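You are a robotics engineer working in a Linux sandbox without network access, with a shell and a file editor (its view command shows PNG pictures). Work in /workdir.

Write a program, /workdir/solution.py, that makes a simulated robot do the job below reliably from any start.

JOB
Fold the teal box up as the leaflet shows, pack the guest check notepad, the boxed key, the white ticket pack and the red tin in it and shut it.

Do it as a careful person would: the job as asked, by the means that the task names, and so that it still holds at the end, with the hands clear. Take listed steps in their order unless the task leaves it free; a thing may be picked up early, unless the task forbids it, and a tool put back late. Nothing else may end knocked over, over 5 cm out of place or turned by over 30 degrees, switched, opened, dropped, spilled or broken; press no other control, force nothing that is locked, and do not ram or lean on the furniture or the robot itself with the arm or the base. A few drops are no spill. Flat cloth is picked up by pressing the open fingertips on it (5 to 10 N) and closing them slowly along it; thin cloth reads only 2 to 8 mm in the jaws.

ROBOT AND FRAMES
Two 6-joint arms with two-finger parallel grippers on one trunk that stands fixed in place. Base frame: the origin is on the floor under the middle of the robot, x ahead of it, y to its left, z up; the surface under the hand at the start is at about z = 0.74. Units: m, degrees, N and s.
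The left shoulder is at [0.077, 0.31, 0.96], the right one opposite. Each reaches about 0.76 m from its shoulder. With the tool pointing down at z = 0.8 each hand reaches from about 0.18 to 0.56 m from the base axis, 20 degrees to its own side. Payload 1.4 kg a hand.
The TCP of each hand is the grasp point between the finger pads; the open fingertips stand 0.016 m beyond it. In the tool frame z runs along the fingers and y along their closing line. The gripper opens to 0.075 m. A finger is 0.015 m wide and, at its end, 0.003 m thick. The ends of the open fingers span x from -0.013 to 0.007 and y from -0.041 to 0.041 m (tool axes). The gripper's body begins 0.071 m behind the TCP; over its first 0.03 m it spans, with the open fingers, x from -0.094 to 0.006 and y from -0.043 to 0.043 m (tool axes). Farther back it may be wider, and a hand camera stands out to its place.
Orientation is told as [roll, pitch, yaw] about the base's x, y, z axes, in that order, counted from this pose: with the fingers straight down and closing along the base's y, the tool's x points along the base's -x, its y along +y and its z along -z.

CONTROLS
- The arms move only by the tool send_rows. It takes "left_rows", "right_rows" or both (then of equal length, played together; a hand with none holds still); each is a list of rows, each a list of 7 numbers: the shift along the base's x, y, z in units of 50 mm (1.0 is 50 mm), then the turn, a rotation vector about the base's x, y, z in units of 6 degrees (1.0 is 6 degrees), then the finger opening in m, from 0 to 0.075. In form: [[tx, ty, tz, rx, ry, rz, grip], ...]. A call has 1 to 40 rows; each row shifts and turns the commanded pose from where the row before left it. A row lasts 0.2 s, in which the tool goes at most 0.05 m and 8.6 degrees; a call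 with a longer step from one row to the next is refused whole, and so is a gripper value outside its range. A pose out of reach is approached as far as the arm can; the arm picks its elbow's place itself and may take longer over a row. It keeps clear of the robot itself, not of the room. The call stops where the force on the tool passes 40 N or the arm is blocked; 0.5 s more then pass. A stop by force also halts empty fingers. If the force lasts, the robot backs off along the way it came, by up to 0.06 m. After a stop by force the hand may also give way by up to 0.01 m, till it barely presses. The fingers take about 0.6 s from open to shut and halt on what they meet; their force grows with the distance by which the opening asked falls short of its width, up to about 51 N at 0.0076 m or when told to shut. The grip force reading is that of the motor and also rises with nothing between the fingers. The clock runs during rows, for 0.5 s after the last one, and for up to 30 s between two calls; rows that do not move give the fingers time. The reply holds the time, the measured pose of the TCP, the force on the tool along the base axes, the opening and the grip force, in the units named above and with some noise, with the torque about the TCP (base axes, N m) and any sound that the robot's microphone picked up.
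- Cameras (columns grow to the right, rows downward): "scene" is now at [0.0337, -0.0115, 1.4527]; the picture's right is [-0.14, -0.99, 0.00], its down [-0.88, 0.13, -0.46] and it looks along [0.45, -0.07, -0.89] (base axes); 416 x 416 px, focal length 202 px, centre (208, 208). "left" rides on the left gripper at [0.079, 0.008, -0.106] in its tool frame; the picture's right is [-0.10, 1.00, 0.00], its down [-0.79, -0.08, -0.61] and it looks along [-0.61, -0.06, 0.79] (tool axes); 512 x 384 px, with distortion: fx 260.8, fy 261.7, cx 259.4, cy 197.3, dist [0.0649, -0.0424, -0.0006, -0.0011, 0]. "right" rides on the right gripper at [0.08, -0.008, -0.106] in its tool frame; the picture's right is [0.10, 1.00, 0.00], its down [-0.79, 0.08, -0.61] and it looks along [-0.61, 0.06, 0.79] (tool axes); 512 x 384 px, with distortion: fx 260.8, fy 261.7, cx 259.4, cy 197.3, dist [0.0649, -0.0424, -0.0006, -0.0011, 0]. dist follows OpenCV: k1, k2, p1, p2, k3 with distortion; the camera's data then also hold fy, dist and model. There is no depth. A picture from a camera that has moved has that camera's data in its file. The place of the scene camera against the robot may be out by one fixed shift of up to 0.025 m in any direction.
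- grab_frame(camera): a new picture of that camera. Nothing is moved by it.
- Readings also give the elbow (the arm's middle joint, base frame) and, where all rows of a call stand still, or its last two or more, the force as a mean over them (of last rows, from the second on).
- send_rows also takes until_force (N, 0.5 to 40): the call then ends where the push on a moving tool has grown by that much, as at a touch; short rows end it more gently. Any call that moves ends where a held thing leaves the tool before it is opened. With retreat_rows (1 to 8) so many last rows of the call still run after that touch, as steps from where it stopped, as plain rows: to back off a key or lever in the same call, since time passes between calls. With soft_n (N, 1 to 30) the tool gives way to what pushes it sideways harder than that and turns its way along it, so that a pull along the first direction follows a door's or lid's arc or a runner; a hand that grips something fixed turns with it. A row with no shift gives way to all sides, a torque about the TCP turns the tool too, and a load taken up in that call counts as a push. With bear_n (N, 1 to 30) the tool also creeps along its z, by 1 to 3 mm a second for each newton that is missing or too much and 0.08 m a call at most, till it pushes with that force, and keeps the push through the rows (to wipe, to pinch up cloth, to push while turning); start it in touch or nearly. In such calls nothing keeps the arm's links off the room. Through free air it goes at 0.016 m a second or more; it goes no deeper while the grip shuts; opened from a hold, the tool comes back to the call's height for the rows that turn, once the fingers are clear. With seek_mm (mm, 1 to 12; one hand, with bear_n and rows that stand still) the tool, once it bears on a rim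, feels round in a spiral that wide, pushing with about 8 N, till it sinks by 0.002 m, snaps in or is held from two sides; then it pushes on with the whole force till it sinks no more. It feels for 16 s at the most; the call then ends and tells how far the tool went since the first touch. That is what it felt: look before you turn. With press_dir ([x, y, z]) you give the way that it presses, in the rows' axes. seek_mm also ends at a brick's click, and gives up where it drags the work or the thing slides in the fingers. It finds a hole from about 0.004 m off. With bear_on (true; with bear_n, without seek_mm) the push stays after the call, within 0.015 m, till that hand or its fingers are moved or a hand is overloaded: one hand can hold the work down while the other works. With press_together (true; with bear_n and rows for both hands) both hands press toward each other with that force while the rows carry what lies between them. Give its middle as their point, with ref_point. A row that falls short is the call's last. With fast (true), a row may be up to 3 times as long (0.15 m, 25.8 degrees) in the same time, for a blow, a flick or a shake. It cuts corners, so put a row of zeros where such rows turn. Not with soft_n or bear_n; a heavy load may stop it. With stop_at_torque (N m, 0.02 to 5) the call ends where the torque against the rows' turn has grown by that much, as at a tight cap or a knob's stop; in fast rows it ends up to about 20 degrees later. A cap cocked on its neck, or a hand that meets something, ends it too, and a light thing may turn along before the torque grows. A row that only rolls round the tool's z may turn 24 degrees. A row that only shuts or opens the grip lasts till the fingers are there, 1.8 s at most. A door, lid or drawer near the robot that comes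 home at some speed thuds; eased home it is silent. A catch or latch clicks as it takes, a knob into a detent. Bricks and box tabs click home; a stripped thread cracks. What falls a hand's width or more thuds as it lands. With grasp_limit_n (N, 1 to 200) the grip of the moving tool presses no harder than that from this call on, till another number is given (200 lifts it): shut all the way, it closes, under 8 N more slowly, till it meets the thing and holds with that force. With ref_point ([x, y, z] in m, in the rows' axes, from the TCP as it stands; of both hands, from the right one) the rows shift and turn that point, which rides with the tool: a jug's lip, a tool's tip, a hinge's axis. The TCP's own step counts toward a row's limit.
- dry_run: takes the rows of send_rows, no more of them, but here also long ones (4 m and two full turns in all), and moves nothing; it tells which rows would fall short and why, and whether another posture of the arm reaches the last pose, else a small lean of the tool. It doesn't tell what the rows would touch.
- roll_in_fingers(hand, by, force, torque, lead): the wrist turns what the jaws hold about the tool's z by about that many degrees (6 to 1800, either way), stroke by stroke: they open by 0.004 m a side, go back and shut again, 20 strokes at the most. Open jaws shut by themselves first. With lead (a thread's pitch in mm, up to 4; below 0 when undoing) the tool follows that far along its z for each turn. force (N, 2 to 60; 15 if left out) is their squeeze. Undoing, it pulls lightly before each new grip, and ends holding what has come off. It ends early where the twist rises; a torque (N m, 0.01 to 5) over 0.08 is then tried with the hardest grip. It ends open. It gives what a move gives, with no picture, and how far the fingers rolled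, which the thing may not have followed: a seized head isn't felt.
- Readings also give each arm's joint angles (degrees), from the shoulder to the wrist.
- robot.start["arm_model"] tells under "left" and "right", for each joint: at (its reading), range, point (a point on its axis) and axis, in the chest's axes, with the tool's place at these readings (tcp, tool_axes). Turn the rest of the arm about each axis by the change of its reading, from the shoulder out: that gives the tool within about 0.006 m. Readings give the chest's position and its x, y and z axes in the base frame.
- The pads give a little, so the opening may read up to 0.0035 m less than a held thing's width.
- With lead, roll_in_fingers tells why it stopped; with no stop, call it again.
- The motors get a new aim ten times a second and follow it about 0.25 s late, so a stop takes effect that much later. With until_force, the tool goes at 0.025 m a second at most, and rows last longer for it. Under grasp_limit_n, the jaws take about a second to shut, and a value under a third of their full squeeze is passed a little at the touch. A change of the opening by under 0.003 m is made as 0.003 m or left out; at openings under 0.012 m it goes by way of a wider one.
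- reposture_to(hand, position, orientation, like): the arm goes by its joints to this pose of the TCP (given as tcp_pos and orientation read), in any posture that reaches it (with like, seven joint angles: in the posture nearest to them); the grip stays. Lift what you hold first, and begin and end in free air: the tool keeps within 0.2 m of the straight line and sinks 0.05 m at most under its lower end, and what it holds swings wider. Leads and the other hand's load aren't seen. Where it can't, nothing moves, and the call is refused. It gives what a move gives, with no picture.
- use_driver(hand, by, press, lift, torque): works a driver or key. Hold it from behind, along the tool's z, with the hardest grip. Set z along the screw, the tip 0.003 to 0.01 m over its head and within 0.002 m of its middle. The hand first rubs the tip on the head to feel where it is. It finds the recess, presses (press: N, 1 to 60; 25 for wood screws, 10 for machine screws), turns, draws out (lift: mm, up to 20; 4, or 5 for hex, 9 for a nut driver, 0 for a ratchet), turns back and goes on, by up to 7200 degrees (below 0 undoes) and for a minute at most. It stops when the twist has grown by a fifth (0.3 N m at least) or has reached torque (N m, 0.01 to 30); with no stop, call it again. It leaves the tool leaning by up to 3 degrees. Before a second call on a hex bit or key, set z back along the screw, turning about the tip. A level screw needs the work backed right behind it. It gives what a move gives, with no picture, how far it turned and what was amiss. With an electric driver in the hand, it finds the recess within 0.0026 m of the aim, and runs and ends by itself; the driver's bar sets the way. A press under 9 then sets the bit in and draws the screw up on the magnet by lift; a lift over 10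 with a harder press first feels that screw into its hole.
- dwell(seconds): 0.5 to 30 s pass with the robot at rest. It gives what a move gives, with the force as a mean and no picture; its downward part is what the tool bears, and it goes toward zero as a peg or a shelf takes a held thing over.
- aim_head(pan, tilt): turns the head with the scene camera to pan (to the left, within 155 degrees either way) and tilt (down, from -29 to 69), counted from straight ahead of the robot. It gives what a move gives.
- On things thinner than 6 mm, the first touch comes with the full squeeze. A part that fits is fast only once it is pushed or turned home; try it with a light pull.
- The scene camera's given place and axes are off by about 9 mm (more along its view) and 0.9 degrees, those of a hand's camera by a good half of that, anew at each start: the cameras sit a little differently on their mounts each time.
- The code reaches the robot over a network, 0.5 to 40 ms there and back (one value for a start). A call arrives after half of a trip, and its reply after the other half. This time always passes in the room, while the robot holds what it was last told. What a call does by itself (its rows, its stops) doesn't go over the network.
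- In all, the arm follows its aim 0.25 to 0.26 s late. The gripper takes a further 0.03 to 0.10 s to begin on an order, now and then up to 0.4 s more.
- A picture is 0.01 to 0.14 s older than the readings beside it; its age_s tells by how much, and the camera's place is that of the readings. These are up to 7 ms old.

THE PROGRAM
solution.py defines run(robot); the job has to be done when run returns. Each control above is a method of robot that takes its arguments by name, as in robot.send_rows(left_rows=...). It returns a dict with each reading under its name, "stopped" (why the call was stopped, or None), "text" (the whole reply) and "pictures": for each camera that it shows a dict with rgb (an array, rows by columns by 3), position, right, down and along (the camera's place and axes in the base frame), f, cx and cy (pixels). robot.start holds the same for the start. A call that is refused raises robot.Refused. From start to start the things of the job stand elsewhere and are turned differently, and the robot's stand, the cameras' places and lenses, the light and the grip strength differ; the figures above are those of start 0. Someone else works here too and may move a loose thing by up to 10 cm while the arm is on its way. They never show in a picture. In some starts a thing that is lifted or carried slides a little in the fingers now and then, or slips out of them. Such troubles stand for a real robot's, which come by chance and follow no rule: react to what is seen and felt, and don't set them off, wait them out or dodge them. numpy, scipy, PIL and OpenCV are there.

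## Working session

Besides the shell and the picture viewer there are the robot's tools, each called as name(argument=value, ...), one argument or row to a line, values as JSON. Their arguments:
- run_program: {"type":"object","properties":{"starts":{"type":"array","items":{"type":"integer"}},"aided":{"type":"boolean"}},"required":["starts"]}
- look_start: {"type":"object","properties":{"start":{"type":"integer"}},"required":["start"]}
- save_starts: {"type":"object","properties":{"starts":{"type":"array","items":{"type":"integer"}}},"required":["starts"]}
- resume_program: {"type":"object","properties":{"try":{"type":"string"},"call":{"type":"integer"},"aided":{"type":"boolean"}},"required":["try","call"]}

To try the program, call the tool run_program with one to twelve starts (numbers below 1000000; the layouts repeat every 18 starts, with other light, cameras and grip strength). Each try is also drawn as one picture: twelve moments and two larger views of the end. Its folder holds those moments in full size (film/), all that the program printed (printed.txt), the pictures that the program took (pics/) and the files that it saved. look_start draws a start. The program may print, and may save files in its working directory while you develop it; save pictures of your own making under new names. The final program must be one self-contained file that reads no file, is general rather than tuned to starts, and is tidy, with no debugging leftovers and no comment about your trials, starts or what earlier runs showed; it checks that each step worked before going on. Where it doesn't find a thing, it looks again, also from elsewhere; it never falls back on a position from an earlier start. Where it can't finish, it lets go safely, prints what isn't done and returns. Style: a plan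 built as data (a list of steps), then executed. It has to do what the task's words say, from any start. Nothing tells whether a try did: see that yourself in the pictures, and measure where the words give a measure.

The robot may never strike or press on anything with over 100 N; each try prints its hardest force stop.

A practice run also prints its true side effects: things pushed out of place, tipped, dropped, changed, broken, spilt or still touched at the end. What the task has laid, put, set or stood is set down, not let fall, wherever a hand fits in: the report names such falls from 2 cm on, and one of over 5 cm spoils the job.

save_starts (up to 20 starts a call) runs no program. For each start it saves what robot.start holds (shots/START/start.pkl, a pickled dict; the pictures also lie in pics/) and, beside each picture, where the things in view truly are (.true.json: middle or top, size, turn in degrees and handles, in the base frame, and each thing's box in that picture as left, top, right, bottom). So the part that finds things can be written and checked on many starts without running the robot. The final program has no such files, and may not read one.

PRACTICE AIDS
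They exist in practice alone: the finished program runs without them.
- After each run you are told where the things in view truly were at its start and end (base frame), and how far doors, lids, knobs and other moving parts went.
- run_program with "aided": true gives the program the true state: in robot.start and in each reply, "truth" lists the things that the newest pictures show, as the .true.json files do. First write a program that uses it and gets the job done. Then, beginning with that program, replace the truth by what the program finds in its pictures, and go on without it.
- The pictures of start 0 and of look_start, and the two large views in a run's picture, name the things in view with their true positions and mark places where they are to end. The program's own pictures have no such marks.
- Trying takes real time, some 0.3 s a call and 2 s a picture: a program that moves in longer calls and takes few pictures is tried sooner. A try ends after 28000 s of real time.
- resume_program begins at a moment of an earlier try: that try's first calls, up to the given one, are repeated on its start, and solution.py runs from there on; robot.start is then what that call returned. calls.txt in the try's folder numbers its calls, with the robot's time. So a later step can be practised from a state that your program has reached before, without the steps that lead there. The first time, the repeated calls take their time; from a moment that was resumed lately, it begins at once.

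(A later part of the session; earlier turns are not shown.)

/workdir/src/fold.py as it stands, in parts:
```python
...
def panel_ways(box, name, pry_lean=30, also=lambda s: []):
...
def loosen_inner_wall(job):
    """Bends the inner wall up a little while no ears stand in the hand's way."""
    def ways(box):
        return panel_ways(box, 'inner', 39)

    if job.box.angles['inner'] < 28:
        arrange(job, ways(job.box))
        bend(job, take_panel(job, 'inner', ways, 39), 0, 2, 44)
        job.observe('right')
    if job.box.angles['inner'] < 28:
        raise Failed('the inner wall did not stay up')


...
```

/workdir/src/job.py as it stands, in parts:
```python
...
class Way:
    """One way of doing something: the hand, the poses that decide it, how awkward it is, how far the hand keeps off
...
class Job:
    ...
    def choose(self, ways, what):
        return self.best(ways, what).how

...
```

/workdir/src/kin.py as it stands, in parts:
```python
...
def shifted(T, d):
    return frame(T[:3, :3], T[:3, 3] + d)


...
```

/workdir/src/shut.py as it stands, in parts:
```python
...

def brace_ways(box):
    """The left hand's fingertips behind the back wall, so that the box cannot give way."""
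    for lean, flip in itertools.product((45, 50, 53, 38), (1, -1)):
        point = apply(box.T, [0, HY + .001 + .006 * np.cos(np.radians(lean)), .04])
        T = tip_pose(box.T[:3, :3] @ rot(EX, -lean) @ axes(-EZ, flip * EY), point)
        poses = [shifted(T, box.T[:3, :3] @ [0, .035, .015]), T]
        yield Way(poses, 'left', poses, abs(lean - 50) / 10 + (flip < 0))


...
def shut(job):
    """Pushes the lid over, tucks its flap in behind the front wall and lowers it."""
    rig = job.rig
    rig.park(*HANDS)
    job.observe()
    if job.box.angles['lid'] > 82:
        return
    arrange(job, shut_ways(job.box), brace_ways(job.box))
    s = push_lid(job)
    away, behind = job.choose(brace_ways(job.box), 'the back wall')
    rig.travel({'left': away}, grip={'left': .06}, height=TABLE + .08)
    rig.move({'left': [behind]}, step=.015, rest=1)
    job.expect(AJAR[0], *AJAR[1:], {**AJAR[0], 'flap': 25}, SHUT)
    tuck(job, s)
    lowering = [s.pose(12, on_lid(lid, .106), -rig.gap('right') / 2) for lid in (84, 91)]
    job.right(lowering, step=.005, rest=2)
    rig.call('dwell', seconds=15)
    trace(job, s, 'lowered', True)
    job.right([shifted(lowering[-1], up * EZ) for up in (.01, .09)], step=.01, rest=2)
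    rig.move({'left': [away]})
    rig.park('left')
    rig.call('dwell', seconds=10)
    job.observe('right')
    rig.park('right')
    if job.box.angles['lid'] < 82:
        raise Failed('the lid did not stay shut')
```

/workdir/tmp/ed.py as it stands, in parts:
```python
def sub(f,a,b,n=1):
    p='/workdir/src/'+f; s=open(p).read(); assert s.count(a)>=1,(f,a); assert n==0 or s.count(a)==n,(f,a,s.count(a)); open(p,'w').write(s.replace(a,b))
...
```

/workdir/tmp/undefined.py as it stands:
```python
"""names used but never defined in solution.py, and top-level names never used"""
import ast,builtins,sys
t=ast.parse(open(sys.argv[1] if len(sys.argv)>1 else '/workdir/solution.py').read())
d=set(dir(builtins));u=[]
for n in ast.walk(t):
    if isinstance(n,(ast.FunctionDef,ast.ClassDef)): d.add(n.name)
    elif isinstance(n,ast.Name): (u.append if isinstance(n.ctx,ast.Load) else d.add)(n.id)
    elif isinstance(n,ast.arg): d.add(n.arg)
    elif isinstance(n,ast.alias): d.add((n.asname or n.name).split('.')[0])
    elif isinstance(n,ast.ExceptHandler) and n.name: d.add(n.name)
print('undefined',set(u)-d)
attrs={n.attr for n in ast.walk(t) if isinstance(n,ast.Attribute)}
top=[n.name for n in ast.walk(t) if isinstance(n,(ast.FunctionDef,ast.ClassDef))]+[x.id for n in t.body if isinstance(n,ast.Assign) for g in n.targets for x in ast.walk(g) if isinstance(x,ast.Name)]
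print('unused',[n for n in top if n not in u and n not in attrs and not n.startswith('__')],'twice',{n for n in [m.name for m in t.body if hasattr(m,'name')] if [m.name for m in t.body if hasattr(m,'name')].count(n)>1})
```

```bash
cd /workdir && for r in 089_start1005 086_start1014 086_start1015 086_start1013; do echo == $r; grep -E "choose the (inner|side-)|(inner|side-) (planted|pry)|arrange loosen" runs/$r/dev.txt | cut -c1-110 | awk '/planted/{p=$4" "$5" "$6" "$7" "$8} /choose/{c=$4" "$8" "$10" "$12" merit "$NF} /pry/{print $1, c, "|", p, "|", $0} /arrange/{print}' | cut -c1-170 ; done
```

```text
== 089_start1005
#167 side- 0.020 0 1 merit 6.8 | [-13 1 62 0] lean | #167    side- pry [ 1  1 30 18] lean 29.0 gap 34.1 0.1 F [-2 -2 16] 0.26 
#214 inner 0.000 0 -1 merit 10.9 | [-9 1 66 1] lean | #214    inner pry [ 2  2 23 18] lean 37.2 gap 26.3 0.0 F [-1 -1 10] -0.10 
#226 inner 0.000 0 -1 merit 10.9 | [-11 1 63 1] lean | #226    inner pry [-2  2 34 17] lean 22.7 gap 39.5 0.1 F [ 0 -1 18] 0.25 
#239 inner 0.000 0 -1 merit 10.9 | [-11 1 64 1] lean | #239    inner pry [ 2  1 21 16] lean 36.6 gap 23.9 0.2 F [ 3 -2 10] 0.06 
#252 inner 0.000 0 -1 merit 10.9 | [-12 2 63 1] lean | #252    inner pry [ 2  2 17 13] lean 36.8 gap 18.2 0.1 F [ 0 -1  5] 0.17 
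#265 inner 0.000 0 -1 merit 10.9 | [-11 2 64 1] lean | #265    inner pry [ 2  3 41 34] lean 38.9 gap 49.7 11.0 F [ 2  0 12] 0.20 
== 086_start1014
#53 side- 0.000 0 1 merit 12.0 | [-14 -1 61 -3] lean | #53    side- pry [-8  0 20 15] lean 28.2 gap 31.9 0.0 F [-2  0 11] 0.16 
#65 side- 0.000 0 1 merit 12.0 | [-14 -1 61 -3] lean | #65    side- pry [-3  0 19  9] lean 22.0 gap 23.8 0.1 F [ 2 -1 10] 0.11 
#78 side- 0.000 0 1 merit 12.0 | [-13 -1 62 -4] lean | #78    side- pry [-3  2 38 26] lean 30.1 gap 47.5 12.7 F [ 1  0 13] 0.40 
#198 inner 0.015 0 1 merit 11.5 | [-13 -2 62 -4] lean | #198    inner pry [-2  0  9  8] lean 36.5 gap 12.8 0.2 F [2 0 3] -0.03 
#211 inner 0.015 0 1 merit 11.5 | [-13 -2 62 -4] lean | #211    inner pry [-1  0 10  9] lean 36.7 gap 14.0 0.1 F [1 0 5] -0.03 
#224 inner 0.015 0 1 merit 11.1 | [-13 -2 62 -4] lean | #224    inner pry [-3  0  3  4] lean 35.9 gap 7.0 0.0 F [0 0 6] -0.06 
#236 inner 0.015 0 1 merit 10.8 | [-13 -2 62 -5] lean | #236    inner pry [ 2 -1 30 11] lean 22.9 gap 29.9 0.0 F [ 0  0 12] 0.22 
#249 inner 0.015 0 1 merit 10.4 | [-14 -2 61 -4] lean | #249    inner pry [-2  2 36 32] lean 38.7 gap 48.1 7.0 F [3 0 7] 0.08 
== 086_start1015
#148 side- 0.000 0 -1 merit 9.9 | [-11 1 64 0] lean | #148    side- pry [ 2  2 35 16] lean 22.8 gap 36.0 0.0 F [ 1 -1 18] 0.32 
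#161 side- 0.000 0 -1 merit 9.6 | [-11 2 64 1] lean | #161    side- pry [ 0  3 44 27] lean 29.4 gap 49.9 6.6 F [ 2 -2 18] 0.42 
#227 inner 0.000 15 -1 merit 6.9 | [-14 2 60 0] lean | #227    inner pry [-1  2 24 13] lean 22.7 gap 27.3 0.1 F [ 0  1 13] 0.13 
#240 inner 0.000 15 -1 merit 6.9 | [-15 2 60 0] lean | #240    inner pry [-1  2  3  5] lean 36.0 gap 4.6 0.0 F [1 1 7] -0.08 
#252 inner -0.015 15 -1 merit 6.5 | [-16 2 59 0] lean | #252    inner pry [-4  2 22 13] lean 22.7 gap 29.0 0.1 F [-2  1 11] 0.08 
#264 inner -0.015 15 -1 merit 6.2 | [-16 2 59 0] lean | #264    inner pry [-4  2 31 17] lean 22.9 gap 37.1 0.0 F [ 0  3 12] 0.21 
#277 inner -0.034 15 -1 merit 6.0 | [-17 2 57 0] lean | #277    inner pry [-8  3  7 15] lean 36.9 gap 20.0 0.1 F [3 3 4] 0.02 
#289 inner -0.034 15 -1 merit 5.5 | [-16 1 59 -1] lean | #289    inner pry [0 2 0 2] lean 21.2 gap 0.0 14.1 F [-3  1  8] -0.07 
#301 inner -0.034 15 -1 merit 5.2 | [-16 1 59 -1] lean | #301    inner pry [-1  2 12  7] lean 21.8 gap 13.6 0.0 F [-3 -1 12] -0.00 
#313 inner -0.034 15 -1 merit 3.7 | [-16 2 59 0] lean | #313    inner pry [-3  3 25 15] lean 22.4 gap 31.0 0.1 F [1 2 9] 0.11 
#326 inner -0.034 30 -1 merit 1.0 | [-14 3 60 1] lean | #326    inner pry [-6  5 32 35] lean 39.0 gap 48.1 6.4 F [2 0 6] 0.13 
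== 086_start1013
#52 side- 0.000 0 1 merit 9.0 | [-15 -4 60 -6] lean | #52    side- pry [-12  -2  21  11] lean 22.1 gap 35.7 0.1 F [ 0 -2 14] 0.40 
#64 side- 0.000 0 1 merit 8.6 | [-13 -5 61 -6] lean | #64    side- pry [-6 -2 17  8] lean 22.0 gap 24.9 0.0 F [ 1  0 12] 0.27 
#76 side- 0.000 0 1 merit 7.7 | [-14 -4 60 -7] lean | #76    side- pry [-6 -2 31 14] lean 23.0 gap 39.9 0.1 F [ 0  1 12] 0.36 
#88 side- 0.000 0 1 merit 6.6 | [-15 -4 60 -7] lean | #88    side- pry [-6 -2 25 11] lean 22.2 gap 33.3 0.0 F [ 1 -1 10] 0.31 
#98 side- 0.000 0 1 merit 6.5 | [-15 -5 60 -7] lean | #98    side- pry [-13   3  53   5] lean 1.4 gap 66.6 0.2 F [2 0 0] 0.02 
#110 side- 0.000 0 1 merit 5.8 | [-14 -4 61 -7] lean | #110    side- pry [-9 -2 25 12] lean 22.3 gap 36.9 0.1 F [3 1 5] 0.38 
#123 side- 0.000 0 1 merit 6.5 | [-13 -4 61 -7] lean | #123    side- pry [-4  0 39 25] lean 30.1 gap 48.9 10.7 F [ 1  0 10] 0.37 
#282  arrange loosen_inner_wall (0.424,-0.319,83) worth 7.3 best 12.0 (0.405,-0.300,45) gain 3.8
#293  arrange loosen_inner_wall (0.403,-0.299,45) worth 12.0 best 12.0 (0.405,-0.300,45) gain -0.0
#304 inner -0.015 0 -1 merit 11.3 | [-15 -3 60 -5] lean | #304    inner pry [-4 -2 29 12] lean 22.9 gap 36.6 0.0 F [ 1  2 16] 0.31 
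#316 inner -0.034 0 -1 merit 11.0 | [-15 -2 60 -4] lean | #316    inner pry [-7 -2 22 10] lean 22.0 gap 31.8 0.1 F [-3  0 15] 0.02 
#329 inner -0.034 0 -1 merit 11.0 | [-14 -2 61 -4] lean | #329    inner pry [-2 -1 36 31] lean 39.1 gap 49.8 10.4 F [ 3  1 12] 0.21 
```

```bash
cd /workdir && mkdir -p old/src14 && cp src/* old/src14/ 2>/dev/null; python3 - <<'E'
import sys; sys.path.insert(0,'tmp')
from ed import *
sub('fold.py','''    """Bends the inner wall up a little while no ears stand in the hand's way."""
    def ways(box):
        return panel_ways(box, 'inner', 39)
''','''    """Bends the inner wall up a little while no ears stand in the hand's way. A slanted hand seldom pries it that far."""
    def ways(box):
        for way in panel_ways(box, 'inner', 39):
            way.cost += abs(way.how.slant) / 3
            yield way
''',1)
sub('shut.py','''def brace_ways(box):
    """The left hand's fingertips behind the back wall, so that the box cannot give way."""''','''def brace_ways(box, spare=.015):
    """The left hand's fingertips behind the back wall, so that the box cannot give way; with so much reach to spare."""''',1)
sub('shut.py',"        yield Way(poses, 'left', poses, abs(lean","        yield Way(poses, 'left', poses + [shifted(T, -spare * box.T[:3, 1])], abs(lean",1)
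sub('shut.py',"job.choose(brace_ways(job.box), 'the back wall')","job.choose(brace_ways(job.box, 0), 'the back wall')",1)
E
./build.sh "" && python3 tmp/undefined.py; cat final.sh; cat src/kin.py src/body.py src/box.py src/calib.py
```

```text
undefined set()
unused ['run', 'run'] twice {'run'}
#!/bin/bash
cd /workdir/src; cat $(cat ORDER) | grep -v '^ *\(note\|trace\)(' > ../solution.py
cd ..; python3 -m py_compile solution.py && grep -n "note(\|trace(\|say(" solution.py; wc -l solution.py
import contextlib
import functools
import itertools
import re

import numpy as np
import cv2
from scipy import ndimage
from scipy.optimize import least_squares
from scipy.spatial import ConvexHull
from scipy.spatial.transform import Rotation as Rot

HANDS = ('left', 'right')
SIDE = {'left': 1.0, 'right': -1.0}
DOWN = np.diag([-1.0, 1.0, -1.0])
EX, EY, EZ = np.eye(3)
TABLE = 0.74


def unit(v):
    v = np.asarray(v, float)
    return v / np.linalg.norm(v)


def rot(axis, deg):
    return Rot.from_rotvec(unit(axis) * np.radians(deg)).as_matrix()


def frame(R=None, p=(0, 0, 0)):
    T = np.eye(4)
    if R is not None:
        T[:3, :3] = R
    T[:3, 3] = p
    return T


def inv(T):
    return frame(T[:3, :3].T, -T[:3, :3].T @ T[:3, 3])


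def apply(T, pts):
    return np.asarray(pts, float) @ T[:3, :3].T + T[:3, 3]


def apply_all(frames, pts):
    """Each of the points in each of the frames."""
    return pts @ np.swapaxes(frames[..., :3, :3], -1, -2) + frames[..., None, :3, 3]


def about(axis, point, deg):
    R = rot(axis, deg)
    return frame(R, np.asarray(point) - R @ point)


def shifted(T, d):
    return frame(T[:3, :3], T[:3, 3] + d)


def turn_between(A, B):
    return np.degrees(Rot.from_matrix(B[:3, :3] @ A[:3, :3].T).as_rotvec())


def blend(A, B, s):
    R = Rot.from_rotvec(np.radians(turn_between(A, B)) * s).as_matrix() @ A[:3, :3]
    return frame(R, A[:3, 3] + s * (B[:3, 3] - A[:3, 3]))


def axes(z, x):
    """Tool axes with the fingers along z and the camera side toward x."""
    z = unit(z)
    x = unit(np.asarray(x, float) - z * np.dot(x, z))
    return np.column_stack([x, np.cross(z, x), z])


# Arm geometry with the joints, counted from the elbow-square posture, at zero.
UPPER, FORE, WRIST, TCP_FROM_WRIST = 0.264, np.array([0.245, 0.06]), 0.074, np.array([0.044, 0, 0.1663])
REACH = .5145
Q_ZERO = np.array([0, 0, 90, 90, 90, 0.0])
Q_RANGE = np.array([[-148, 173], [-88, 118], [22, 175], [-88, 88], [2, 178], [-118, 118.0]])


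def joint_lines(hand):
    s = SIDE[hand]
    points = np.array([[.06, .3 * s, .92], [.08, .3 * s, .96], [.08, .3 * s, 1.224],
                       [.325, .3 * s, 1.284], [.325, .3 * s, 1.21], [.325, .3 * s, 1.21]])
    return points, np.array([-s * EZ, EY, EY, EY, s * EX, s * EZ])


def link_frames(hand, q):
    T, out = np.eye(4), []
    for p, a, d in zip(*joint_lines(hand), np.asarray(q) - Q_ZERO):
        T = T @ about(a, p, d)
        out.append(T)
    return out


def forward(hand, q):
    """Tool poses for joint angles."""
    s = SIDE[hand]
    pan, upper, bend, wrist, roll, spin = np.moveaxis(np.radians(q - Q_ZERO), -1, 0)
    pan, fore, pitch = -s * pan, upper + bend, upper + bend + wrist
    r = .02 + UPPER * np.sin(upper) + FORE[0] * np.cos(fore) + FORE[1] * np.sin(fore) - WRIST * np.sin(pitch)
    z = .96 + UPPER * np.cos(upper) - FORE[0] * np.sin(fore) + FORE[1] * np.cos(fore) - WRIST * np.cos(pitch)
    T = np.zeros((*np.shape(r), 4, 4)) + frame(DOWN)
    for (i, j), angle in (((0, 1), s * spin), ((1, 2), s * roll), ((2, 0), pitch), ((0, 1), pan)):
        cos, sin = np.cos(angle)[..., None], np.sin(angle)[..., None]
        T[..., i, :], T[..., j, :] = cos * T[..., i, :] - sin * T[..., j, :], sin * T[..., i, :] + cos * T[..., j, :]
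    T[..., :3, 3] = np.stack([.06 + r * np.cos(pan), .3 * s + r * np.sin(pan), z], -1) + T[..., :3, :3] @ TCP_FROM_WRIST
    return T


def inverse(hand, T, reach=np.inf):
    """Joint angles for tool poses, in degrees, with the wrist drawn in to a reach from the shoulder.
    Beyond what the arm spans the elbow is given as more than straight."""
    s = SIDE[hand]
    x, y, z = np.moveaxis(T[..., :3, 3] - T[..., :3, :3] @ TCP_FROM_WRIST - [.06, .3 * s, .96], -1, 0)
    pan = np.arctan2(y, x)
    M = np.moveaxis(T[..., :3, :3] @ DOWN, (-2, -1), (0, 1))
    ahead, across = np.cos(pan) * M[0] + np.sin(pan) * M[1], np.cos(pan) * M[1] - np.sin(pan) * M[0]
    pitch, roll, spin = np.arctan2(ahead[2], M[2, 2]), -np.arcsin(np.clip(across[2], -1, 1)), np.arctan2(across[0], across[1])
    r, z = np.hypot(x, y) - 0.02 + WRIST * np.sin(pitch), z + WRIST * np.cos(pitch)
    d, fore = np.minimum(np.hypot(r, z), reach), np.hypot(*FORE)
    upper = np.arctan2(r, z) - np.arccos(np.clip((UPPER ** 2 + d * d - fore ** 2) / (2 * UPPER * d), -1, 1))
    bend = np.arccos(np.clip((d * d - UPPER ** 2 - fore ** 2) / (2 * UPPER * fore), -1, 1)) - np.arctan2(*FORE)
    bend = bend - 10 * np.maximum(d - UPPER - fore, 0)
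    return np.degrees(np.stack([-s * pan, upper, bend, pitch - upper - bend, s * roll, s * spin], -1)) + Q_ZERO


def sag(q):
    """By how many degrees the arm's weight bends its joints beyond what the motors read."""
    upper, _, pitch = np.moveaxis(np.radians(np.cumsum((q - Q_ZERO)[..., 1:4], -1)), -1, 0)
    return np.multiply.outer(np.sin(upper), [0, .84, 0, 0, 0, 0]) - np.multiply.outer(np.sin(pitch), [0, 0, 0, 1.1, 0, 0]) + [0, -.9, .5, 0, 0, 0]


def level(x, y, yaw):
    """A frame that lies on the table."""
    return frame(rot(EZ, yaw), [x, y, TABLE])


def yaw_of(T):
    return np.degrees(np.arctan2(T[1, 0], T[0, 0]))


OPEN, TIP = 0.075, 0.016
FINGER_PARTS = 8
STIFFNESS = np.array([80, 80, 80, 10, 10, 10.0])


def tip_pose(R, point, y=0.0):
    """The tool pose that has the end of the fingers, y off their middle, at a point."""
    return frame(R, np.asarray(point) - R @ np.array([0, y, TIP]))


def block(xs, ys, zs):
    return np.array([[x, y, z] for x in xs for y in ys for z in zs])


def loaded(hand, T, force, spot=(0, 0, TIP)):
    """The pose to ask for so that the soft arm, standing at T, presses there with a spot of its hand."""
    q = inverse(hand, T)
    nudged = apply_all(forward(hand, q + np.vstack([np.zeros(6), .01 * np.eye(6)])), np.array([spot]))[:, 0]
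    give = np.degrees((nudged[1:] - nudged[0]) @ force / np.radians(.01) / STIFFNESS)
    depth = np.linalg.norm((nudged[1:] - nudged[0]).T @ give / .01)
    return forward(hand, q + give / max(1, abs(give).max() / 11, depth / .08)) @ inv(forward(hand, q)) @ T


BEAM = block((-.1, .175), (-.45, .45), (.79, .887))
HAND_EXTREMES = np.vstack([[.084, 0, -.122], block((-.005,), (-.043, .043), (-.016,)),
                           block((-.086, 0), (-.055, .055), (-.06,)), block((-.041,), (-.018, .018), (-.171,))])


def off_trunk(hand, T):
    """By how many millimetres the hand keeps off the beam that carries the arms, and off its own shoulder."""
    x, y, z = np.moveaxis(apply_all(T, HAND_EXTREMES), -1, 0)
    return 1000 * np.minimum(np.maximum(x - .182, z - .887), np.maximum(np.hypot(x - .06, y - .3 * SIDE[hand]) - .088, z - 1.03)).min(-1)


def joint_room(hand, q, spare):
    """By how many degrees joint angles keep within the arm's limits, or by how many millimetres beyond a spare off the robot itself."""
    limits = np.minimum(q - Q_RANGE[:, 0], Q_RANGE[:, 1] - q).min(-1)
    return np.min([limits, 77 - q[..., 0], 197 - q[..., 2] - abs(q[..., 3]), off_trunk(hand, forward(hand, q)) - spare], 0)


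def hand_parts(gap):
    """Corners of the convex parts of a hand, in its tool frame."""
    slices = [(.016, -.005, .003), (0, -.016, .0045), (-.025, -.041, .012), (-.05, -.062, .026), (-.069, -.062, .026)]
    fingers = [np.vstack([block((x, .007), (s * gap / 2, s * (gap / 2 + thick)), (z,)) for z, x, thick in pair])
               for s in (-1, 1) for pair in zip(slices, slices[1:])]
    return fingers + [block((-.094, .007), (-.045, .045), (-.069, -.10)), block((-.08, -.008), (-.036, .036), (-.10, -.2)),
                      block((-.01, .075), (-.012, .012), (-.11, -.135)), block((.062, .102), (-.03, .03), (-.095, -.135))]


def arm_parts(hand, q, gap):
    """Corners of the convex parts of a whole arm, in the base frame."""
    links, (points, _) = link_frames(hand, q), joint_lines(hand)
    shoulder, elbow, wrist, _, hub = (apply(links[j], points[j]) for j in (1, 2, 3, 4, 5))
    motor = apply(links[3], points[4] + [.07, 0, 0])
    ball = np.vstack([np.eye(3), -np.eye(3), block((-.6, .6), (-.6, .6), (-.6, .6))])
    rods = [np.vstack([a + ball * r, b + ball * r])
            for a, b, r in ((shoulder, elbow, .055), (elbow, wrist, .06), (wrist, hub, .05), (hub, motor, .045))]
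    return [apply(forward(hand, q), part) for part in hand_parts(gap)] + rods


HAND_OUTLINE = np.vstack([block((0,), (-.04, .04), (TIP,)), block((-.094, .007), (-.045, .045), (-.069,)),
                          block((.102,), (-.03, .03), (-.095, -.135)), block((-.08,), (-.036, .036), (-.2,))])


@functools.lru_cache(None)
def hand_faces(gap):
    return [ConvexHull(part).equations for part in hand_parts(gap)]


def hand_clearance(T, gap, points):
    """About how far the hand keeps from a cloud of points, up to three centimetres."""
    P = apply(inv(T), points)
    P = P[np.linalg.norm(P - [0, 0, -.09], axis=1) < .17]
    return min((P @ E[:, :3].T + E[:, 3]).max(1).min(initial=.03) for E in hand_faces(round(gap, 3)))


def clear_of(points, poses, gap):
    """By how many millimetres the hand keeps off the points, and its body off the table, in all these poses."""
    return 1000 * min(min(hand_clearance(T, gap, points), apply(T, HAND_OUTLINE[2:])[:, 2].min() - TABLE - .012) for T in poses)


def arms_apart(left_poses, right_poses):
    """For each pose of the left hand, by about how many millimetres that arm keeps off the right one in all its poses."""
    points = np.array([np.vstack(arm_parts('left', q, 0)) for q in inverse('left', np.array(left_poses))])
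    faces = [ConvexHull(part).equations for q in inverse('right', np.array(right_poses)) for part in arm_parts('right', q, 0)[FINGER_PARTS:]]
    return 1000 * np.min([(points @ E[:, :3].T + E[:, 3]).max(2).min(1) for E in faces], 0)


# The box, in its own frame: origin under the middle of the floor panel, y toward the lid, z up.
CARD = 0.002
HX, HY, WALL = 0.101, 0.0745, 0.055
EAR_Y, EAR_END = 0.0722, 0.1313
LID_Y, LID_END, LID_X = 0.1297, 0.2716, 0.0973
TOP_Y, INNER_Y, INNER_END = -0.1296, -0.134, -0.1873
WING_X, FLAP_END = 0.1455, 0.3195


def _panels():
    """name: (parent, point on the crease, axis of the crease, outline as it lies flat)."""
    def strip(x0, y0, x1, y1):
        return [(-x0, y0), (x0, y0), (x1, y1), (-x1, y1)]
    P = {'floor': (None, (0, 0), EZ, strip(HX, -HY, HX, HY)),
         'front': ('floor', (0, -HY), -EX, strip(HX, -HY, HX, TOP_Y)),
         'top': ('front', (0, TOP_Y), -EX, strip(.099, TOP_Y, .099, INNER_Y)),
         'inner': ('top', (0, INNER_Y), -EX, strip(.0985, INNER_Y, .0955, INNER_END)),
         'back': ('floor', (0, HY), EX, strip(HX, HY, HX, LID_Y)),
         'lid': ('back', (0, LID_Y), EX, strip(LID_X, LID_Y, LID_X, LID_END)),
         'flap': ('lid', (0, LID_END), EX, strip(.094, LID_END, .081, FLAP_END))}
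    wing = [(LID_X, .1335), (.1135, .1405), (.126, .1535), (.137, .170), (WING_X, .189), (WING_X, .2487), (LID_X, .2675)]
    ear = [(.1035, EAR_Y), (.1545, EAR_Y), (.1545, .113), (.144, EAR_END), (.1035, EAR_END)]
    for s, n in ((-1, '-'), (1, '+')):
        P['side' + n] = ('floor', (s * HX, 0), -s * EY, [(s * HX, -EAR_Y), (s * .156, -EAR_Y), (s * .156, EAR_Y), (s * HX, EAR_Y)])
        P['wing' + n] = ('lid', (s * LID_X, 0), -s * EY, [(s * x, y) for x, y in wing])
        for t, e in ((-1, 'front ear'), (1, 'back ear')):
            P[e + n] = ('side' + n, (0, t * EAR_Y), t * EX, [(s * x, t * y) for x, y in ear])
    return {name: (parent, np.array([*point, CARD / 2]), axis, np.array(outline))
            for name, (parent, point, axis, outline) in P.items()}


PANELS = _panels()
NAMES = list(PANELS)
SIDES = ('side-', 'side+')


def carried_by(name):
    """The creases between a panel and the floor."""
    return [] if name == 'floor' else [name] + carried_by(PANELS[name][0])


def depth_inside(outline, xy):
    """How far points lie inside a convex outline; below zero outside it."""
    along = np.roll(outline, -1, 0) - outline
    inward = np.column_stack([-along[:, 1], along[:, 0]]) / np.linalg.norm(along, axis=1)[:, None]
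    inward *= np.sign(np.dot(outline.mean(0) - outline[0], inward[0]))
    return (xy @ inward.T - (outline * inward).sum(1)).min(-1)


class Box:
    """Where the box lies and how far each of its creases is bent."""

    def __init__(self, T, angles=None):
        self.T = T
        self.angles = dict.fromkeys(NAMES[1:], 0.0) if angles is None else dict(angles)
        self.frames = {'floor': T}
        for name, (parent, point, axis, _) in list(PANELS.items())[1:]:
            self.frames[name] = self.frames[parent] @ about(axis, point, self.angles[name])

    def bent(self, angles):
        return Box(self.T, {**self.angles, **angles})

    def at(self, T):
        return Box(T, self.angles)

    def corners(self, name):
        outline = PANELS[name][3]
        return apply(self.frames[name], np.column_stack([outline, np.full(len(outline), CARD / 2)]))

    def hides(self, eye, pts, slack=0.004):
        """Which points have card between them and the eye."""
        hidden = np.zeros(len(pts), bool)
        far = np.linalg.norm(pts - eye, axis=1)
        for name, F in self.frames.items():
            e, P = apply(inv(F), eye), apply(inv(F), pts)
            s = (CARD / 2 - e[2]) / (P[:, 2] - e[2] + 1e-12)
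            hidden |= (s > 0) & ((1 - s) * far > slack) & (depth_inside(PANELS[name][3], e[:2] + s[:, None] * (P - e)[:, :2]) > 0)
        return hidden


# Leans of the hand (outward, sideways, about itself) from which it looks at the flat box to learn its own errors.
SURVEY = {'right': [(0, 0, 0), (-22, 0, -85), (10, 35, -30), (-25, -30, 25), (28, -20, 70), (0, 10, 100), (-12, -40, -50)],
          'left': [(0, 0, 0), (-15, 10, 60), (25, 30, 20), (5, -30, -25), (35, -10, -45), (10, 0, -85), (-10, 20, -20)]}
HEAD_POSES = [(-10, 60), (-25, 54), (8, 54)]


def leaning(hand, point, outward, sideways, spin):
    """Tool axes for a hand near a point, counted from the plane of its arm."""
    pan = np.degrees(np.arctan2(point[1] - .3 * SIDE[hand], point[0] - .06))
    return rot(EZ, pan) @ rot(EY, -outward) @ rot(EX, sideways) @ rot(EZ, spin) @ DOWN


def survey_pose(rig, hand, box, lean, lens):
    """A pose with that lean from which the hand's camera sees much of the box's outline, widely spread."""
    rim = apply(box.T, RIM_POINT[~RIM_CREASE])
    mount = inv(lens.tool) @ lens.told
    options = []
    for point in block(np.arange(.24, .56, .04), np.arange(-.5, .25, .05), (TABLE + .13, TABLE + .19)):
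        T = frame(leaning(hand, point, *lean), point)
        if rig.room(hand, T) > 8 and rig.table.clearance(apply(T, HAND_OUTLINE)).min() > .055:
            P = apply(inv(T @ mount), rim)
            uv = lens.pixels(P)
            seen = sample(lens.free, uv[None])[0] > 0
            if seen.sum() > 30:
                options.append((np.sum(seen / np.linalg.norm(P, axis=1)) * np.linalg.det(np.cov(uv[seen].T)) ** .5, T))
    return max(options, key=lambda option: option[0])[1] if options else None


def sighting(view, box, turns, span):
    """The flat box as one picture has it: its pose in the camera's axes and a weight, or None."""
    rough, _ = place_by_outline(view, box, turns, span)
    reaches = (6, 4, 3, 3, 2, 2) if view.camera == 'scene' else (20, 14, 10, 7, 5, 4, 3, 3)
    found, share, info = fit_box([view], rough, (.03, .03, .03, 4, 4, 5), {}, reaches)
    if share < .55:
        return None
    unexplained = np.diag(np.r_[[.001] * 3, [.0035] * 3] ** 2)
    spread = np.linalg.inv(info[:6, :6] + np.eye(6)) + unexplained
    return view, inv(view.T) @ found.T, np.linalg.cholesky(np.linalg.inv(spread)).T


def solve_calibration(rig, sightings, box):
    """Sets the joint offsets, arm bases and camera mounts that make all sightings agree, and gives the box's place.
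    Whatever its joints are off by, an arm in its home posture has the fingertips about where they are read."""
    arm = [.7, .35, .3, 3, 2, 3, .0015, .0015, .002, .004, .004, .006, .007, .007, .007]
    sigma = np.r_[arm, arm, [.02, .02, .02, .012, .012, .012], .2, .2, 30, .002]
    start = level(*box.T[:2, 3], yaw_of(box.T))

    def adopt(u):
        left, right, scene, (x, y, yaw, z) = np.split(u * sigma, (15, 30, 36))
        for hand, p in zip(HANDS, (left, right)):
            home = frame(DOWN, [.35, .3 * SIDE[hand], 1])
            rig.offsets[hand], rig.mounts[hand] = p[:6], twist(p[9:])
            rig.bases[hand] = frame(None, p[6:9] + (home - forward(hand, inverse(hand, home) + p[:6]))[:3, 3])
        rig.mounts['scene'] = twist(scene)
        return start @ frame(rot(EZ, yaw), [x, y, z])

    def misfit(u):
        T = adopt(u)
        errors = [W @ untwist(inv(rig.camera_pose(view) @ seen) @ T) for view, seen, W in sightings]
        return np.concatenate([e / (1 + e @ e / 40) ** .25 for e in errors] + [u])

    return box.at(adopt(least_squares(misfit, np.zeros(len(sigma)), ftol=1e-4).x))


def find_blank(rig):
    for pan, tilt in HEAD_POSES:
        rig.aim_head(pan, tilt)
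        seen = sighting(rig.look('scene'), Box(level(.42, -.15, 0)), range(0, 360, 4), .35)
        if seen is not None:
            return seen
    raise Failed('the flat box was not found')


def calibrate(rig):
    """Uses the flat box as the target that shows the errors of the arms and cameras. Gives the box and the pictures."""
    rig.forget_calibration()
    rig.travel({h: rig.park_pose(h) for h in HANDS}, grip=dict.fromkeys(HANDS, OPEN))
    view, place, _ = first = find_blank(rig)
    box = Box(view.T @ place)
    rig.table = Table(view, mat_colour([view], box), box, {})
    sightings = [first]
    for hand in ('right', 'left'):
        lens = rig.look(hand)
        for lean in SURVEY[hand]:
            T = survey_pose(rig, hand, box, lean, lens)
            if T is not None:
                rig.travel({hand: T}, rest=2)
                seen = sighting(rig.look(hand), box, range(-12, 13, 3), .06)
                if seen is not None:
                    sightings.append(seen)
                    box = solve_calibration(rig, sightings, box)
        rig.park(hand)
    last = find_blank(rig)
    drift = untwist(inv(view.told @ place) @ last[0].told @ last[1])
    if np.hypot(*drift[:2]) > .006 or abs(drift[5]) > .025:
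        raise Failed('the box moved while it was being measured')
    box = solve_calibration(rig, sightings + [last], box)
    views = {camera: [view for view, _, _ in sightings + [last] if view.camera == camera] for camera in (*HANDS, 'scene')}
    if min(len(views[hand]) for hand in HANDS) < 3:
        raise Failed('a hand camera did not make out the box')
    for view in sum(views.values(), []):
        view.T = rig.camera_pose(view)
    return box, views
```

```bash
cd /workdir && cat final.sh build.sh && ls && wc -l src/*.py && ./final.sh && python3 tmp/undefined.py; wc solution.py
```

```text
#!/bin/bash
cd /workdir/src; cat $(cat ORDER) | grep -v '^ *\(note\|trace\)(' > ../solution.py
cd ..; python3 -m py_compile solution.py && grep -n "note(\|trace(\|say(" solution.py; wc -l solution.py
#!/bin/bash
# build.sh [EXPERIMENT [RUN CALL [STEP]]]
cd /workdir/src; cat $(cat ORDER) dev.py $1 > ../solution.py
python3 - "$2" "$3" "$4" >> ../solution.py <<'P'
import sys,pickle,glob,base64,zlib,numpy as np
if sys.argv[1]:
    n=int(sys.argv[2]);a=dict(pickle.load(open((glob.glob(f'/workdir/runs/{sys.argv[1]}/log.pkl') or glob.glob(f'/workdir/runs/{sys.argv[1]}*/log.pkl'))[0],'rb'))[n-1]['after'],n=n)
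    if a['table']: a['table']={k:(v.astype(np.float16).astype(np.float32) if getattr(v,'ndim',0)==2 and v.dtype==float else v) for k,v in a['table'].items() if k!='cells'}
    if sys.argv[3]: a['step']=int(sys.argv[3])
    print('\n\nRESUME =',repr(base64.b64encode(zlib.compress(pickle.dumps(a))).decode()))
else: print('\n\nRESUME = None')
P
python3 -m py_compile ../solution.py
__pycache__
build.sh
final.sh
old
pics
runs
shots
solution.py
src
start0
tmp
    88 src/body.py
    80 src/box.py
   105 src/calib.py
    56 src/cam.py
   174 src/dev.py
    31 src/e_drag.py
    32 src/e_dry.py
    18 src/e_push.py
    12 src/e_rows.py
    25 src/e_slip.py
     4 src/e_survey.py
    27 src/e_tmp.py
   166 src/fit.py
   481 src/fold.py
   285 src/job.py
   141 src/kin.py
   334 src/pack.py
    79 src/plan.py
   187 src/rig.py
   151 src/shut.py
   153 src/table.py
  2629 total
2280 solution.py
undefined set()
unused ['run', 'torque'] twice set()
  2280  14844 110461 solution.py
```

run_program(
  starts=[1045,1046,1047,1048,1049,1050,1051,1052,1053,1054,1055,1056],
)

```text
start 1045: the program ran to its end; ended at 1298 s after 754 calls; force stops 0; side effects: none; picture: runs/093_start1045/film.png
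truly, at the start (base frame, m): teal box middle [0.343, -0.285, 0.741], turned 16.0 degrees; guest check notepad middle [0.361, 0.087, 0.749], turned -176.0 degrees; teal box inside top [0.342, -0.284, 0.742], turned 16.0 degrees; boxed key middle [0.237, 0.056, 0.75], turned -81.0 degrees; white ticket pack middle [0.497, 0.046, 0.748], turned 26.0 degrees; red tin middle [0.491, -0.046, 0.748], turned -142.0 degrees; teal box lid flap middle [0.26, -0.001, 0.741], turned to -0.0 degrees (shut 90.0, open 0.0); teal box right lid wing middle [0.4, -0.055, 0.741], turned to 0.0 degrees (shut 90.0, open 0.0); teal box lid middle [0.287, -0.092, 0.741], turned to -0.0 degrees (shut 90.0, open 0.0); teal box back wall middle [0.314, -0.187, 0.741], turned to -0.0 degrees (shut 90.0, open 0.0); teal box left back ear middle [0.191, -0.223, 0.741], turned to 0.0 degrees (shut 90.0, open 0.0); teal box left lid wing middle [0.171, -0.122, 0.741], turned to 0.0 degrees (shut 90.0, open 0.0); teal box left side middle [0.219, -0.321, 0.741], turned to -0.0 degrees (shut 90.0, open 0.0); teal box right back ear middle [0.437, -0.152, 0.741], turned to 0.0 degrees (shut 90.0, open 0.0); teal box right side middle [0.466, -0.249, 0.741], turned to 0.0 degrees (shut 90.0, open 0.0); teal box front wall middle [0.371, -0.383, 0.741], turned to -0.0 degrees (shut 90.0, open 0.0)
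truly, at the end (base frame, m): white ticket pack middle [0.387, -0.372, 0.766], turned -70.0 degrees; teal box left lid wing middle [0.291, -0.38, 0.774], turned to 93.8 degrees (shut 90.0, open 0.0); teal box left side middle [0.286, -0.384, 0.769], turned to 89.3 degrees (shut 90.0, open 0.0); teal box wall top middle [0.406, -0.418, 0.796], turned to 88.5 degrees (shut 90.0, open 0.0); teal box lid middle [0.38, -0.344, 0.796], turned to 92.4 degrees (shut 90.0, open 0.0); teal box lid flap middle [0.404, -0.412, 0.772], turned to 87.5 degrees (shut 90.0, open 0.0); teal box inner wall middle [0.405, -0.415, 0.769], turned to 90.8 degrees (shut 90.0, open 0.0); teal box front wall middle [0.407, -0.42, 0.769], turned to 89.5 degrees (shut 90.0, open 0.0); teal box back wall middle [0.356, -0.278, 0.769], turned to 87.8 degrees (shut 90.0, open 0.0); teal box right lid wing middle [0.472, -0.315, 0.774], turned to 92.9 degrees (shut 90.0, open 0.0); teal box right side middle [0.477, -0.315, 0.769], turned to 89.3 degrees (shut 90.0, open 0.0); short divider middle [0.266, -0.725, 0.755], turned -90.0 degrees; short divider middle [0.3, -0.725, 0.755], turned -90.0 degrees; long divider middle [0.334, -0.725, 0.755], turned -90.0 degrees; divider rest middle [0.3, -0.725, 0.746], turned -90.0 degrees; keepsake box lid middle [0.47, -0.708, 0.756], turned -90.0 degrees
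truly, parts that move: teal box lid flap turns from 90 (shut) to 0 (open) degrees: -0 at the start, -0.1 to 109.5 on the way, 87.5 at the end; teal box right lid wing turns from 90 (shut) to 0 (open) degrees: 0 at the start, 0 to 156.4 on the way, 92.9 at the end; teal box lid turns from 90 (shut) to 0 (open) degrees: -0 at the start, -1.5 to 92.4 on the way, 92.4 at the end; teal box back wall turns from 90 (shut) to 0 (open) degrees: -0 at the start, -0.6 to 90.4 on the way, 87.8 at the end; teal box left back ear turns from 90 (shut) to 0 (open) degrees: 0 at the start, -14.2 to 152.2 on the way, 90 at the end; teal box left lid wing turns from 90 (shut) to 0 (open) degrees: 0 at the start, 0 to 158.6 on the way, 93.8 at the end; teal box left side turns from 90 (shut) to 0 (open) degrees: -0 at the start, -0 to 144.8 on the way, 89.3 at the end; teal box right back ear turns from 90 (shut) to 0 (open) degrees: 0 at the start, -23.7 to 151.2 on the way, 90 at the end
The box is folded, packed and shut.

start 1046: the program ran to its end; ended at 1179 s after 698 calls; force stops 1, the hardest at 40 N; side effects: none; picture: runs/093_start1046/film.png
truly, at the start (base frame, m): teal box middle [0.429, -0.271, 0.741], turned 21.0 degrees; guest check notepad middle [0.491, 0.124, 0.748], turned 7.0 degrees; teal box inside top [0.428, -0.27, 0.742], turned 21.0 degrees; boxed key middle [0.373, 0.098, 0.749], turned 131.0 degrees; white ticket pack middle [0.574, 0.023, 0.748], turned 139.0 degrees; red tin middle [0.671, 0.031, 0.748], turned -118.0 degrees; teal box left lid wing middle [0.246, -0.121, 0.741], turned to -0.0 degrees (shut 90.0, open 0.0); teal box left back ear middle [0.273, -0.221, 0.741], turned to 0.0 degrees (shut 90.0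, open 0.0); teal box lid middle [0.358, -0.083, 0.741], turned to -0.0 degrees (shut 90.0, open 0.0); teal box back wall middle [0.393, -0.175, 0.741], turned to -0.0 degrees (shut 90.0, open 0.0); teal box lid flap middle [0.325, 0.006, 0.741], turned to -0.0 degrees (shut 90.0, open 0.0); teal box left side middle [0.308, -0.316, 0.741], turned to -0.0 degrees (shut 90.0, open 0.0); teal box right lid wing middle [0.468, -0.038, 0.741], turned to 0.0 degrees (shut 90.0, open 0.0); teal box right back ear middle [0.513, -0.131, 0.741], turned to 0.0 degrees (shut 90.0, open 0.0); teal box left front ear middle [0.344, -0.411, 0.741], turned to -0.0 degrees (shut 90.0, open 0.0); teal box right side middle [0.549, -0.226, 0.741], turned to 0.0 degrees (shut 90.0, open 0.0)
truly, at the end (base frame, m): teal box middle [0.484, -0.407, 0.741], turned 23.0 degrees; guest check notepad middle [0.492, -0.407, 0.75], turned -67.0 degrees; teal box inside top [0.484, -0.406, 0.742], turned 23.0 degrees; boxed key middle [0.489, -0.458, 0.75], turned 23.0 degrees; white ticket pack middle [0.574, 0.023, 0.748], turned 139.0 degrees; red tin middle [0.671, 0.031, 0.748], turned -118.0 degrees; teal box left side middle [0.391, -0.447, 0.769], turned to 89.2 degrees (shut 90.0, open 0.0); teal box left lid wing middle [0.321, -0.269, 0.802], turned to 95.1 degrees (shut 90.0, open 0.0); teal box left back ear middle [0.389, -0.368, 0.769], turned to 88.5 degrees (shut 90.0, open 0.0); teal box wall top middle [0.513, -0.474, 0.796], turned to 80.5 degrees (shut 90.0, open 0.0); teal box back wall middle [0.445, -0.315, 0.75], turned to 19.9 degrees (shut 90.0, open 0.0); teal box lid middle [0.408, -0.228, 0.781], turned to -2.7 degrees (shut 90.0, open 0.0); short divider middle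 [0.366, -0.675, 0.755], turned -90.0 degrees; teal box inner wall middle [0.512, -0.471, 0.77], turned to 98.6 degrees (shut 90.0, open 0.0); teal box front wall middle [0.514, -0.476, 0.769], turned to 89.6 degrees (shut 90.0, open 0.0); teal box lid flap middle [0.379, -0.161, 0.824], turned to 59.9 degrees (shut 90.0, open 0.0)
truly, parts that move: teal box left lid wing turns from 90 (shut) to 0 (open) degrees: -0 at the start, -0 to 160 on the way, 95.1 at the end; teal box left back ear turns from 90 (shut) to 0 (open) degrees: 0 at the start, -19.4 to 152.5 on the way, 88.5 at the end; teal box lid turns from 90 (shut) to 0 (open) degrees: -0 at the start, -2.7 to 0.7 on the way, -2.7 at the end; teal box back wall turns from 90 (shut) to 0 (open) degrees: -0 at the start, -0.9 to 73.6 on the way, 19.9 at the end; teal box lid flap turns from 90 (shut) to 0 (open) degrees: -0 at the start, -0.1 to 104.6 on the way, 59.9 at the end; teal box left side turns from 90 (shut) to 0 (open) degrees: -0 at the start, -0 to 146.1 on the way, 89.2 at the end; teal box right lid wing turns from 90 (shut) to 0 (open) degrees: 0 at the start, 0 to 160.7 on the way, 96.1 at the end; teal box right back ear turns from 90 (shut) to 0 (open) degrees: 0 at the start, -11.8 to 146.8 on the way, 86.6 at the end
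Trying again: no hand gets at the boxed key.
Trying again: the box does not look as it should.
Trying again: the box does not look as it should.
Stopped: the box does not look as it should. Not done: pack the boxed key; pack the white ticket pack; pack the red tin; shut the lid.

start 1047: the program ran to its end; ended at 1403 s after 787 calls; force stops 0; side effects: none; picture: runs/093_start1047/film.png
truly, at the start (base frame, m): teal box middle [0.401, -0.252, 0.741], turned 6.0 degrees; guest check notepad middle [0.553, 0.141, 0.748], turned -83.0 degrees; teal box inside top [0.401, -0.251, 0.742], turned 6.0 degrees; boxed key middle [0.367, 0.183, 0.748], turned -108.0 degrees; white ticket pack middle [0.571, 0.24, 0.748], turned 32.0 degrees; red tin middle [0.51, 0.055, 0.748], turned -13.0 degrees; teal box back wall middle [0.39, -0.15, 0.741], turned to -0.0 degrees (shut 90.0, open 0.0); teal box left back ear middle [0.262, -0.165, 0.741], turned to 0.0 degrees (shut 90.0, open 0.0); teal box lid middle [0.379, -0.052, 0.741], turned to 0.0 degrees (shut 90.0, open 0.0); teal box left side middle [0.273, -0.266, 0.741], turned to 0.0 degrees (shut 90.0, open 0.0); teal box left lid wing middle [0.26, -0.062, 0.741], turned to 0.0 degrees (shut 90.0, open 0.0); teal box lid flap middle [0.369, 0.042, 0.741], turned to -0.0 degrees (shut 90.0, open 0.0); teal box right back ear middle [0.517, -0.137, 0.741], turned to 0.0 degrees (shut 90.0, open 0.0); teal box right side middle [0.529, -0.238, 0.741], turned to 0.0 degrees (shut 90.0, open 0.0); teal box front wall middle [0.412, -0.353, 0.741], turned to -0.0 degrees (shut 90.0, open 0.0); teal box right lid wing middle [0.497, -0.036, 0.741], turned to 0.0 degrees (shut 90.0, open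 0.0)
truly, at the end (base frame, m): red tin middle [0.339, -0.349, 0.766], turned -137.0 degrees; teal box wall top middle [0.341, -0.452, 0.796], turned to 87.8 degrees (shut 90.0, open 0.0); teal box left lid wing middle [0.245, -0.379, 0.774], turned to 96.2 degrees (shut 90.0, open 0.0); teal box lid middle [0.34, -0.374, 0.795], turned to 92.6 degrees (shut 90.0, open 0.0); teal box left side middle [0.239, -0.381, 0.769], turned to 89.3 degrees (shut 90.0, open 0.0); teal box lid flap middle [0.341, -0.446, 0.771], turned to 87.3 degrees (shut 90.0, open 0.0); teal box inner wall middle [0.341, -0.449, 0.769], turned to 91.5 degrees (shut 90.0, open 0.0); teal box front wall middle [0.342, -0.454, 0.769], turned to 89.5 degrees (shut 90.0, open 0.0); teal box left back ear middle [0.267, -0.308, 0.769], turned to 89.6 degrees (shut 90.0, open 0.0); teal box back wall middle [0.339, -0.304, 0.769], turned to 87.9 degrees (shut 90.0, open 0.0); short divider middle [0.266, -0.625, 0.755], turned -90.0 degrees; short divider middle [0.3, -0.625, 0.755], turned -90.0 degrees; teal box right lid wing middle [0.436, -0.376, 0.774], turned to 93.3 degrees (shut 90.0, open 0.0); teal box right side middle [0.442, -0.378, 0.769], turned to 89.3 degrees (shut 90.0, open 0.0); long divider middle [0.334, -0.625, 0.755], turned -90.0 degrees; divider rest middle [0.3, -0.625, 0.746], turned -90.0 degrees
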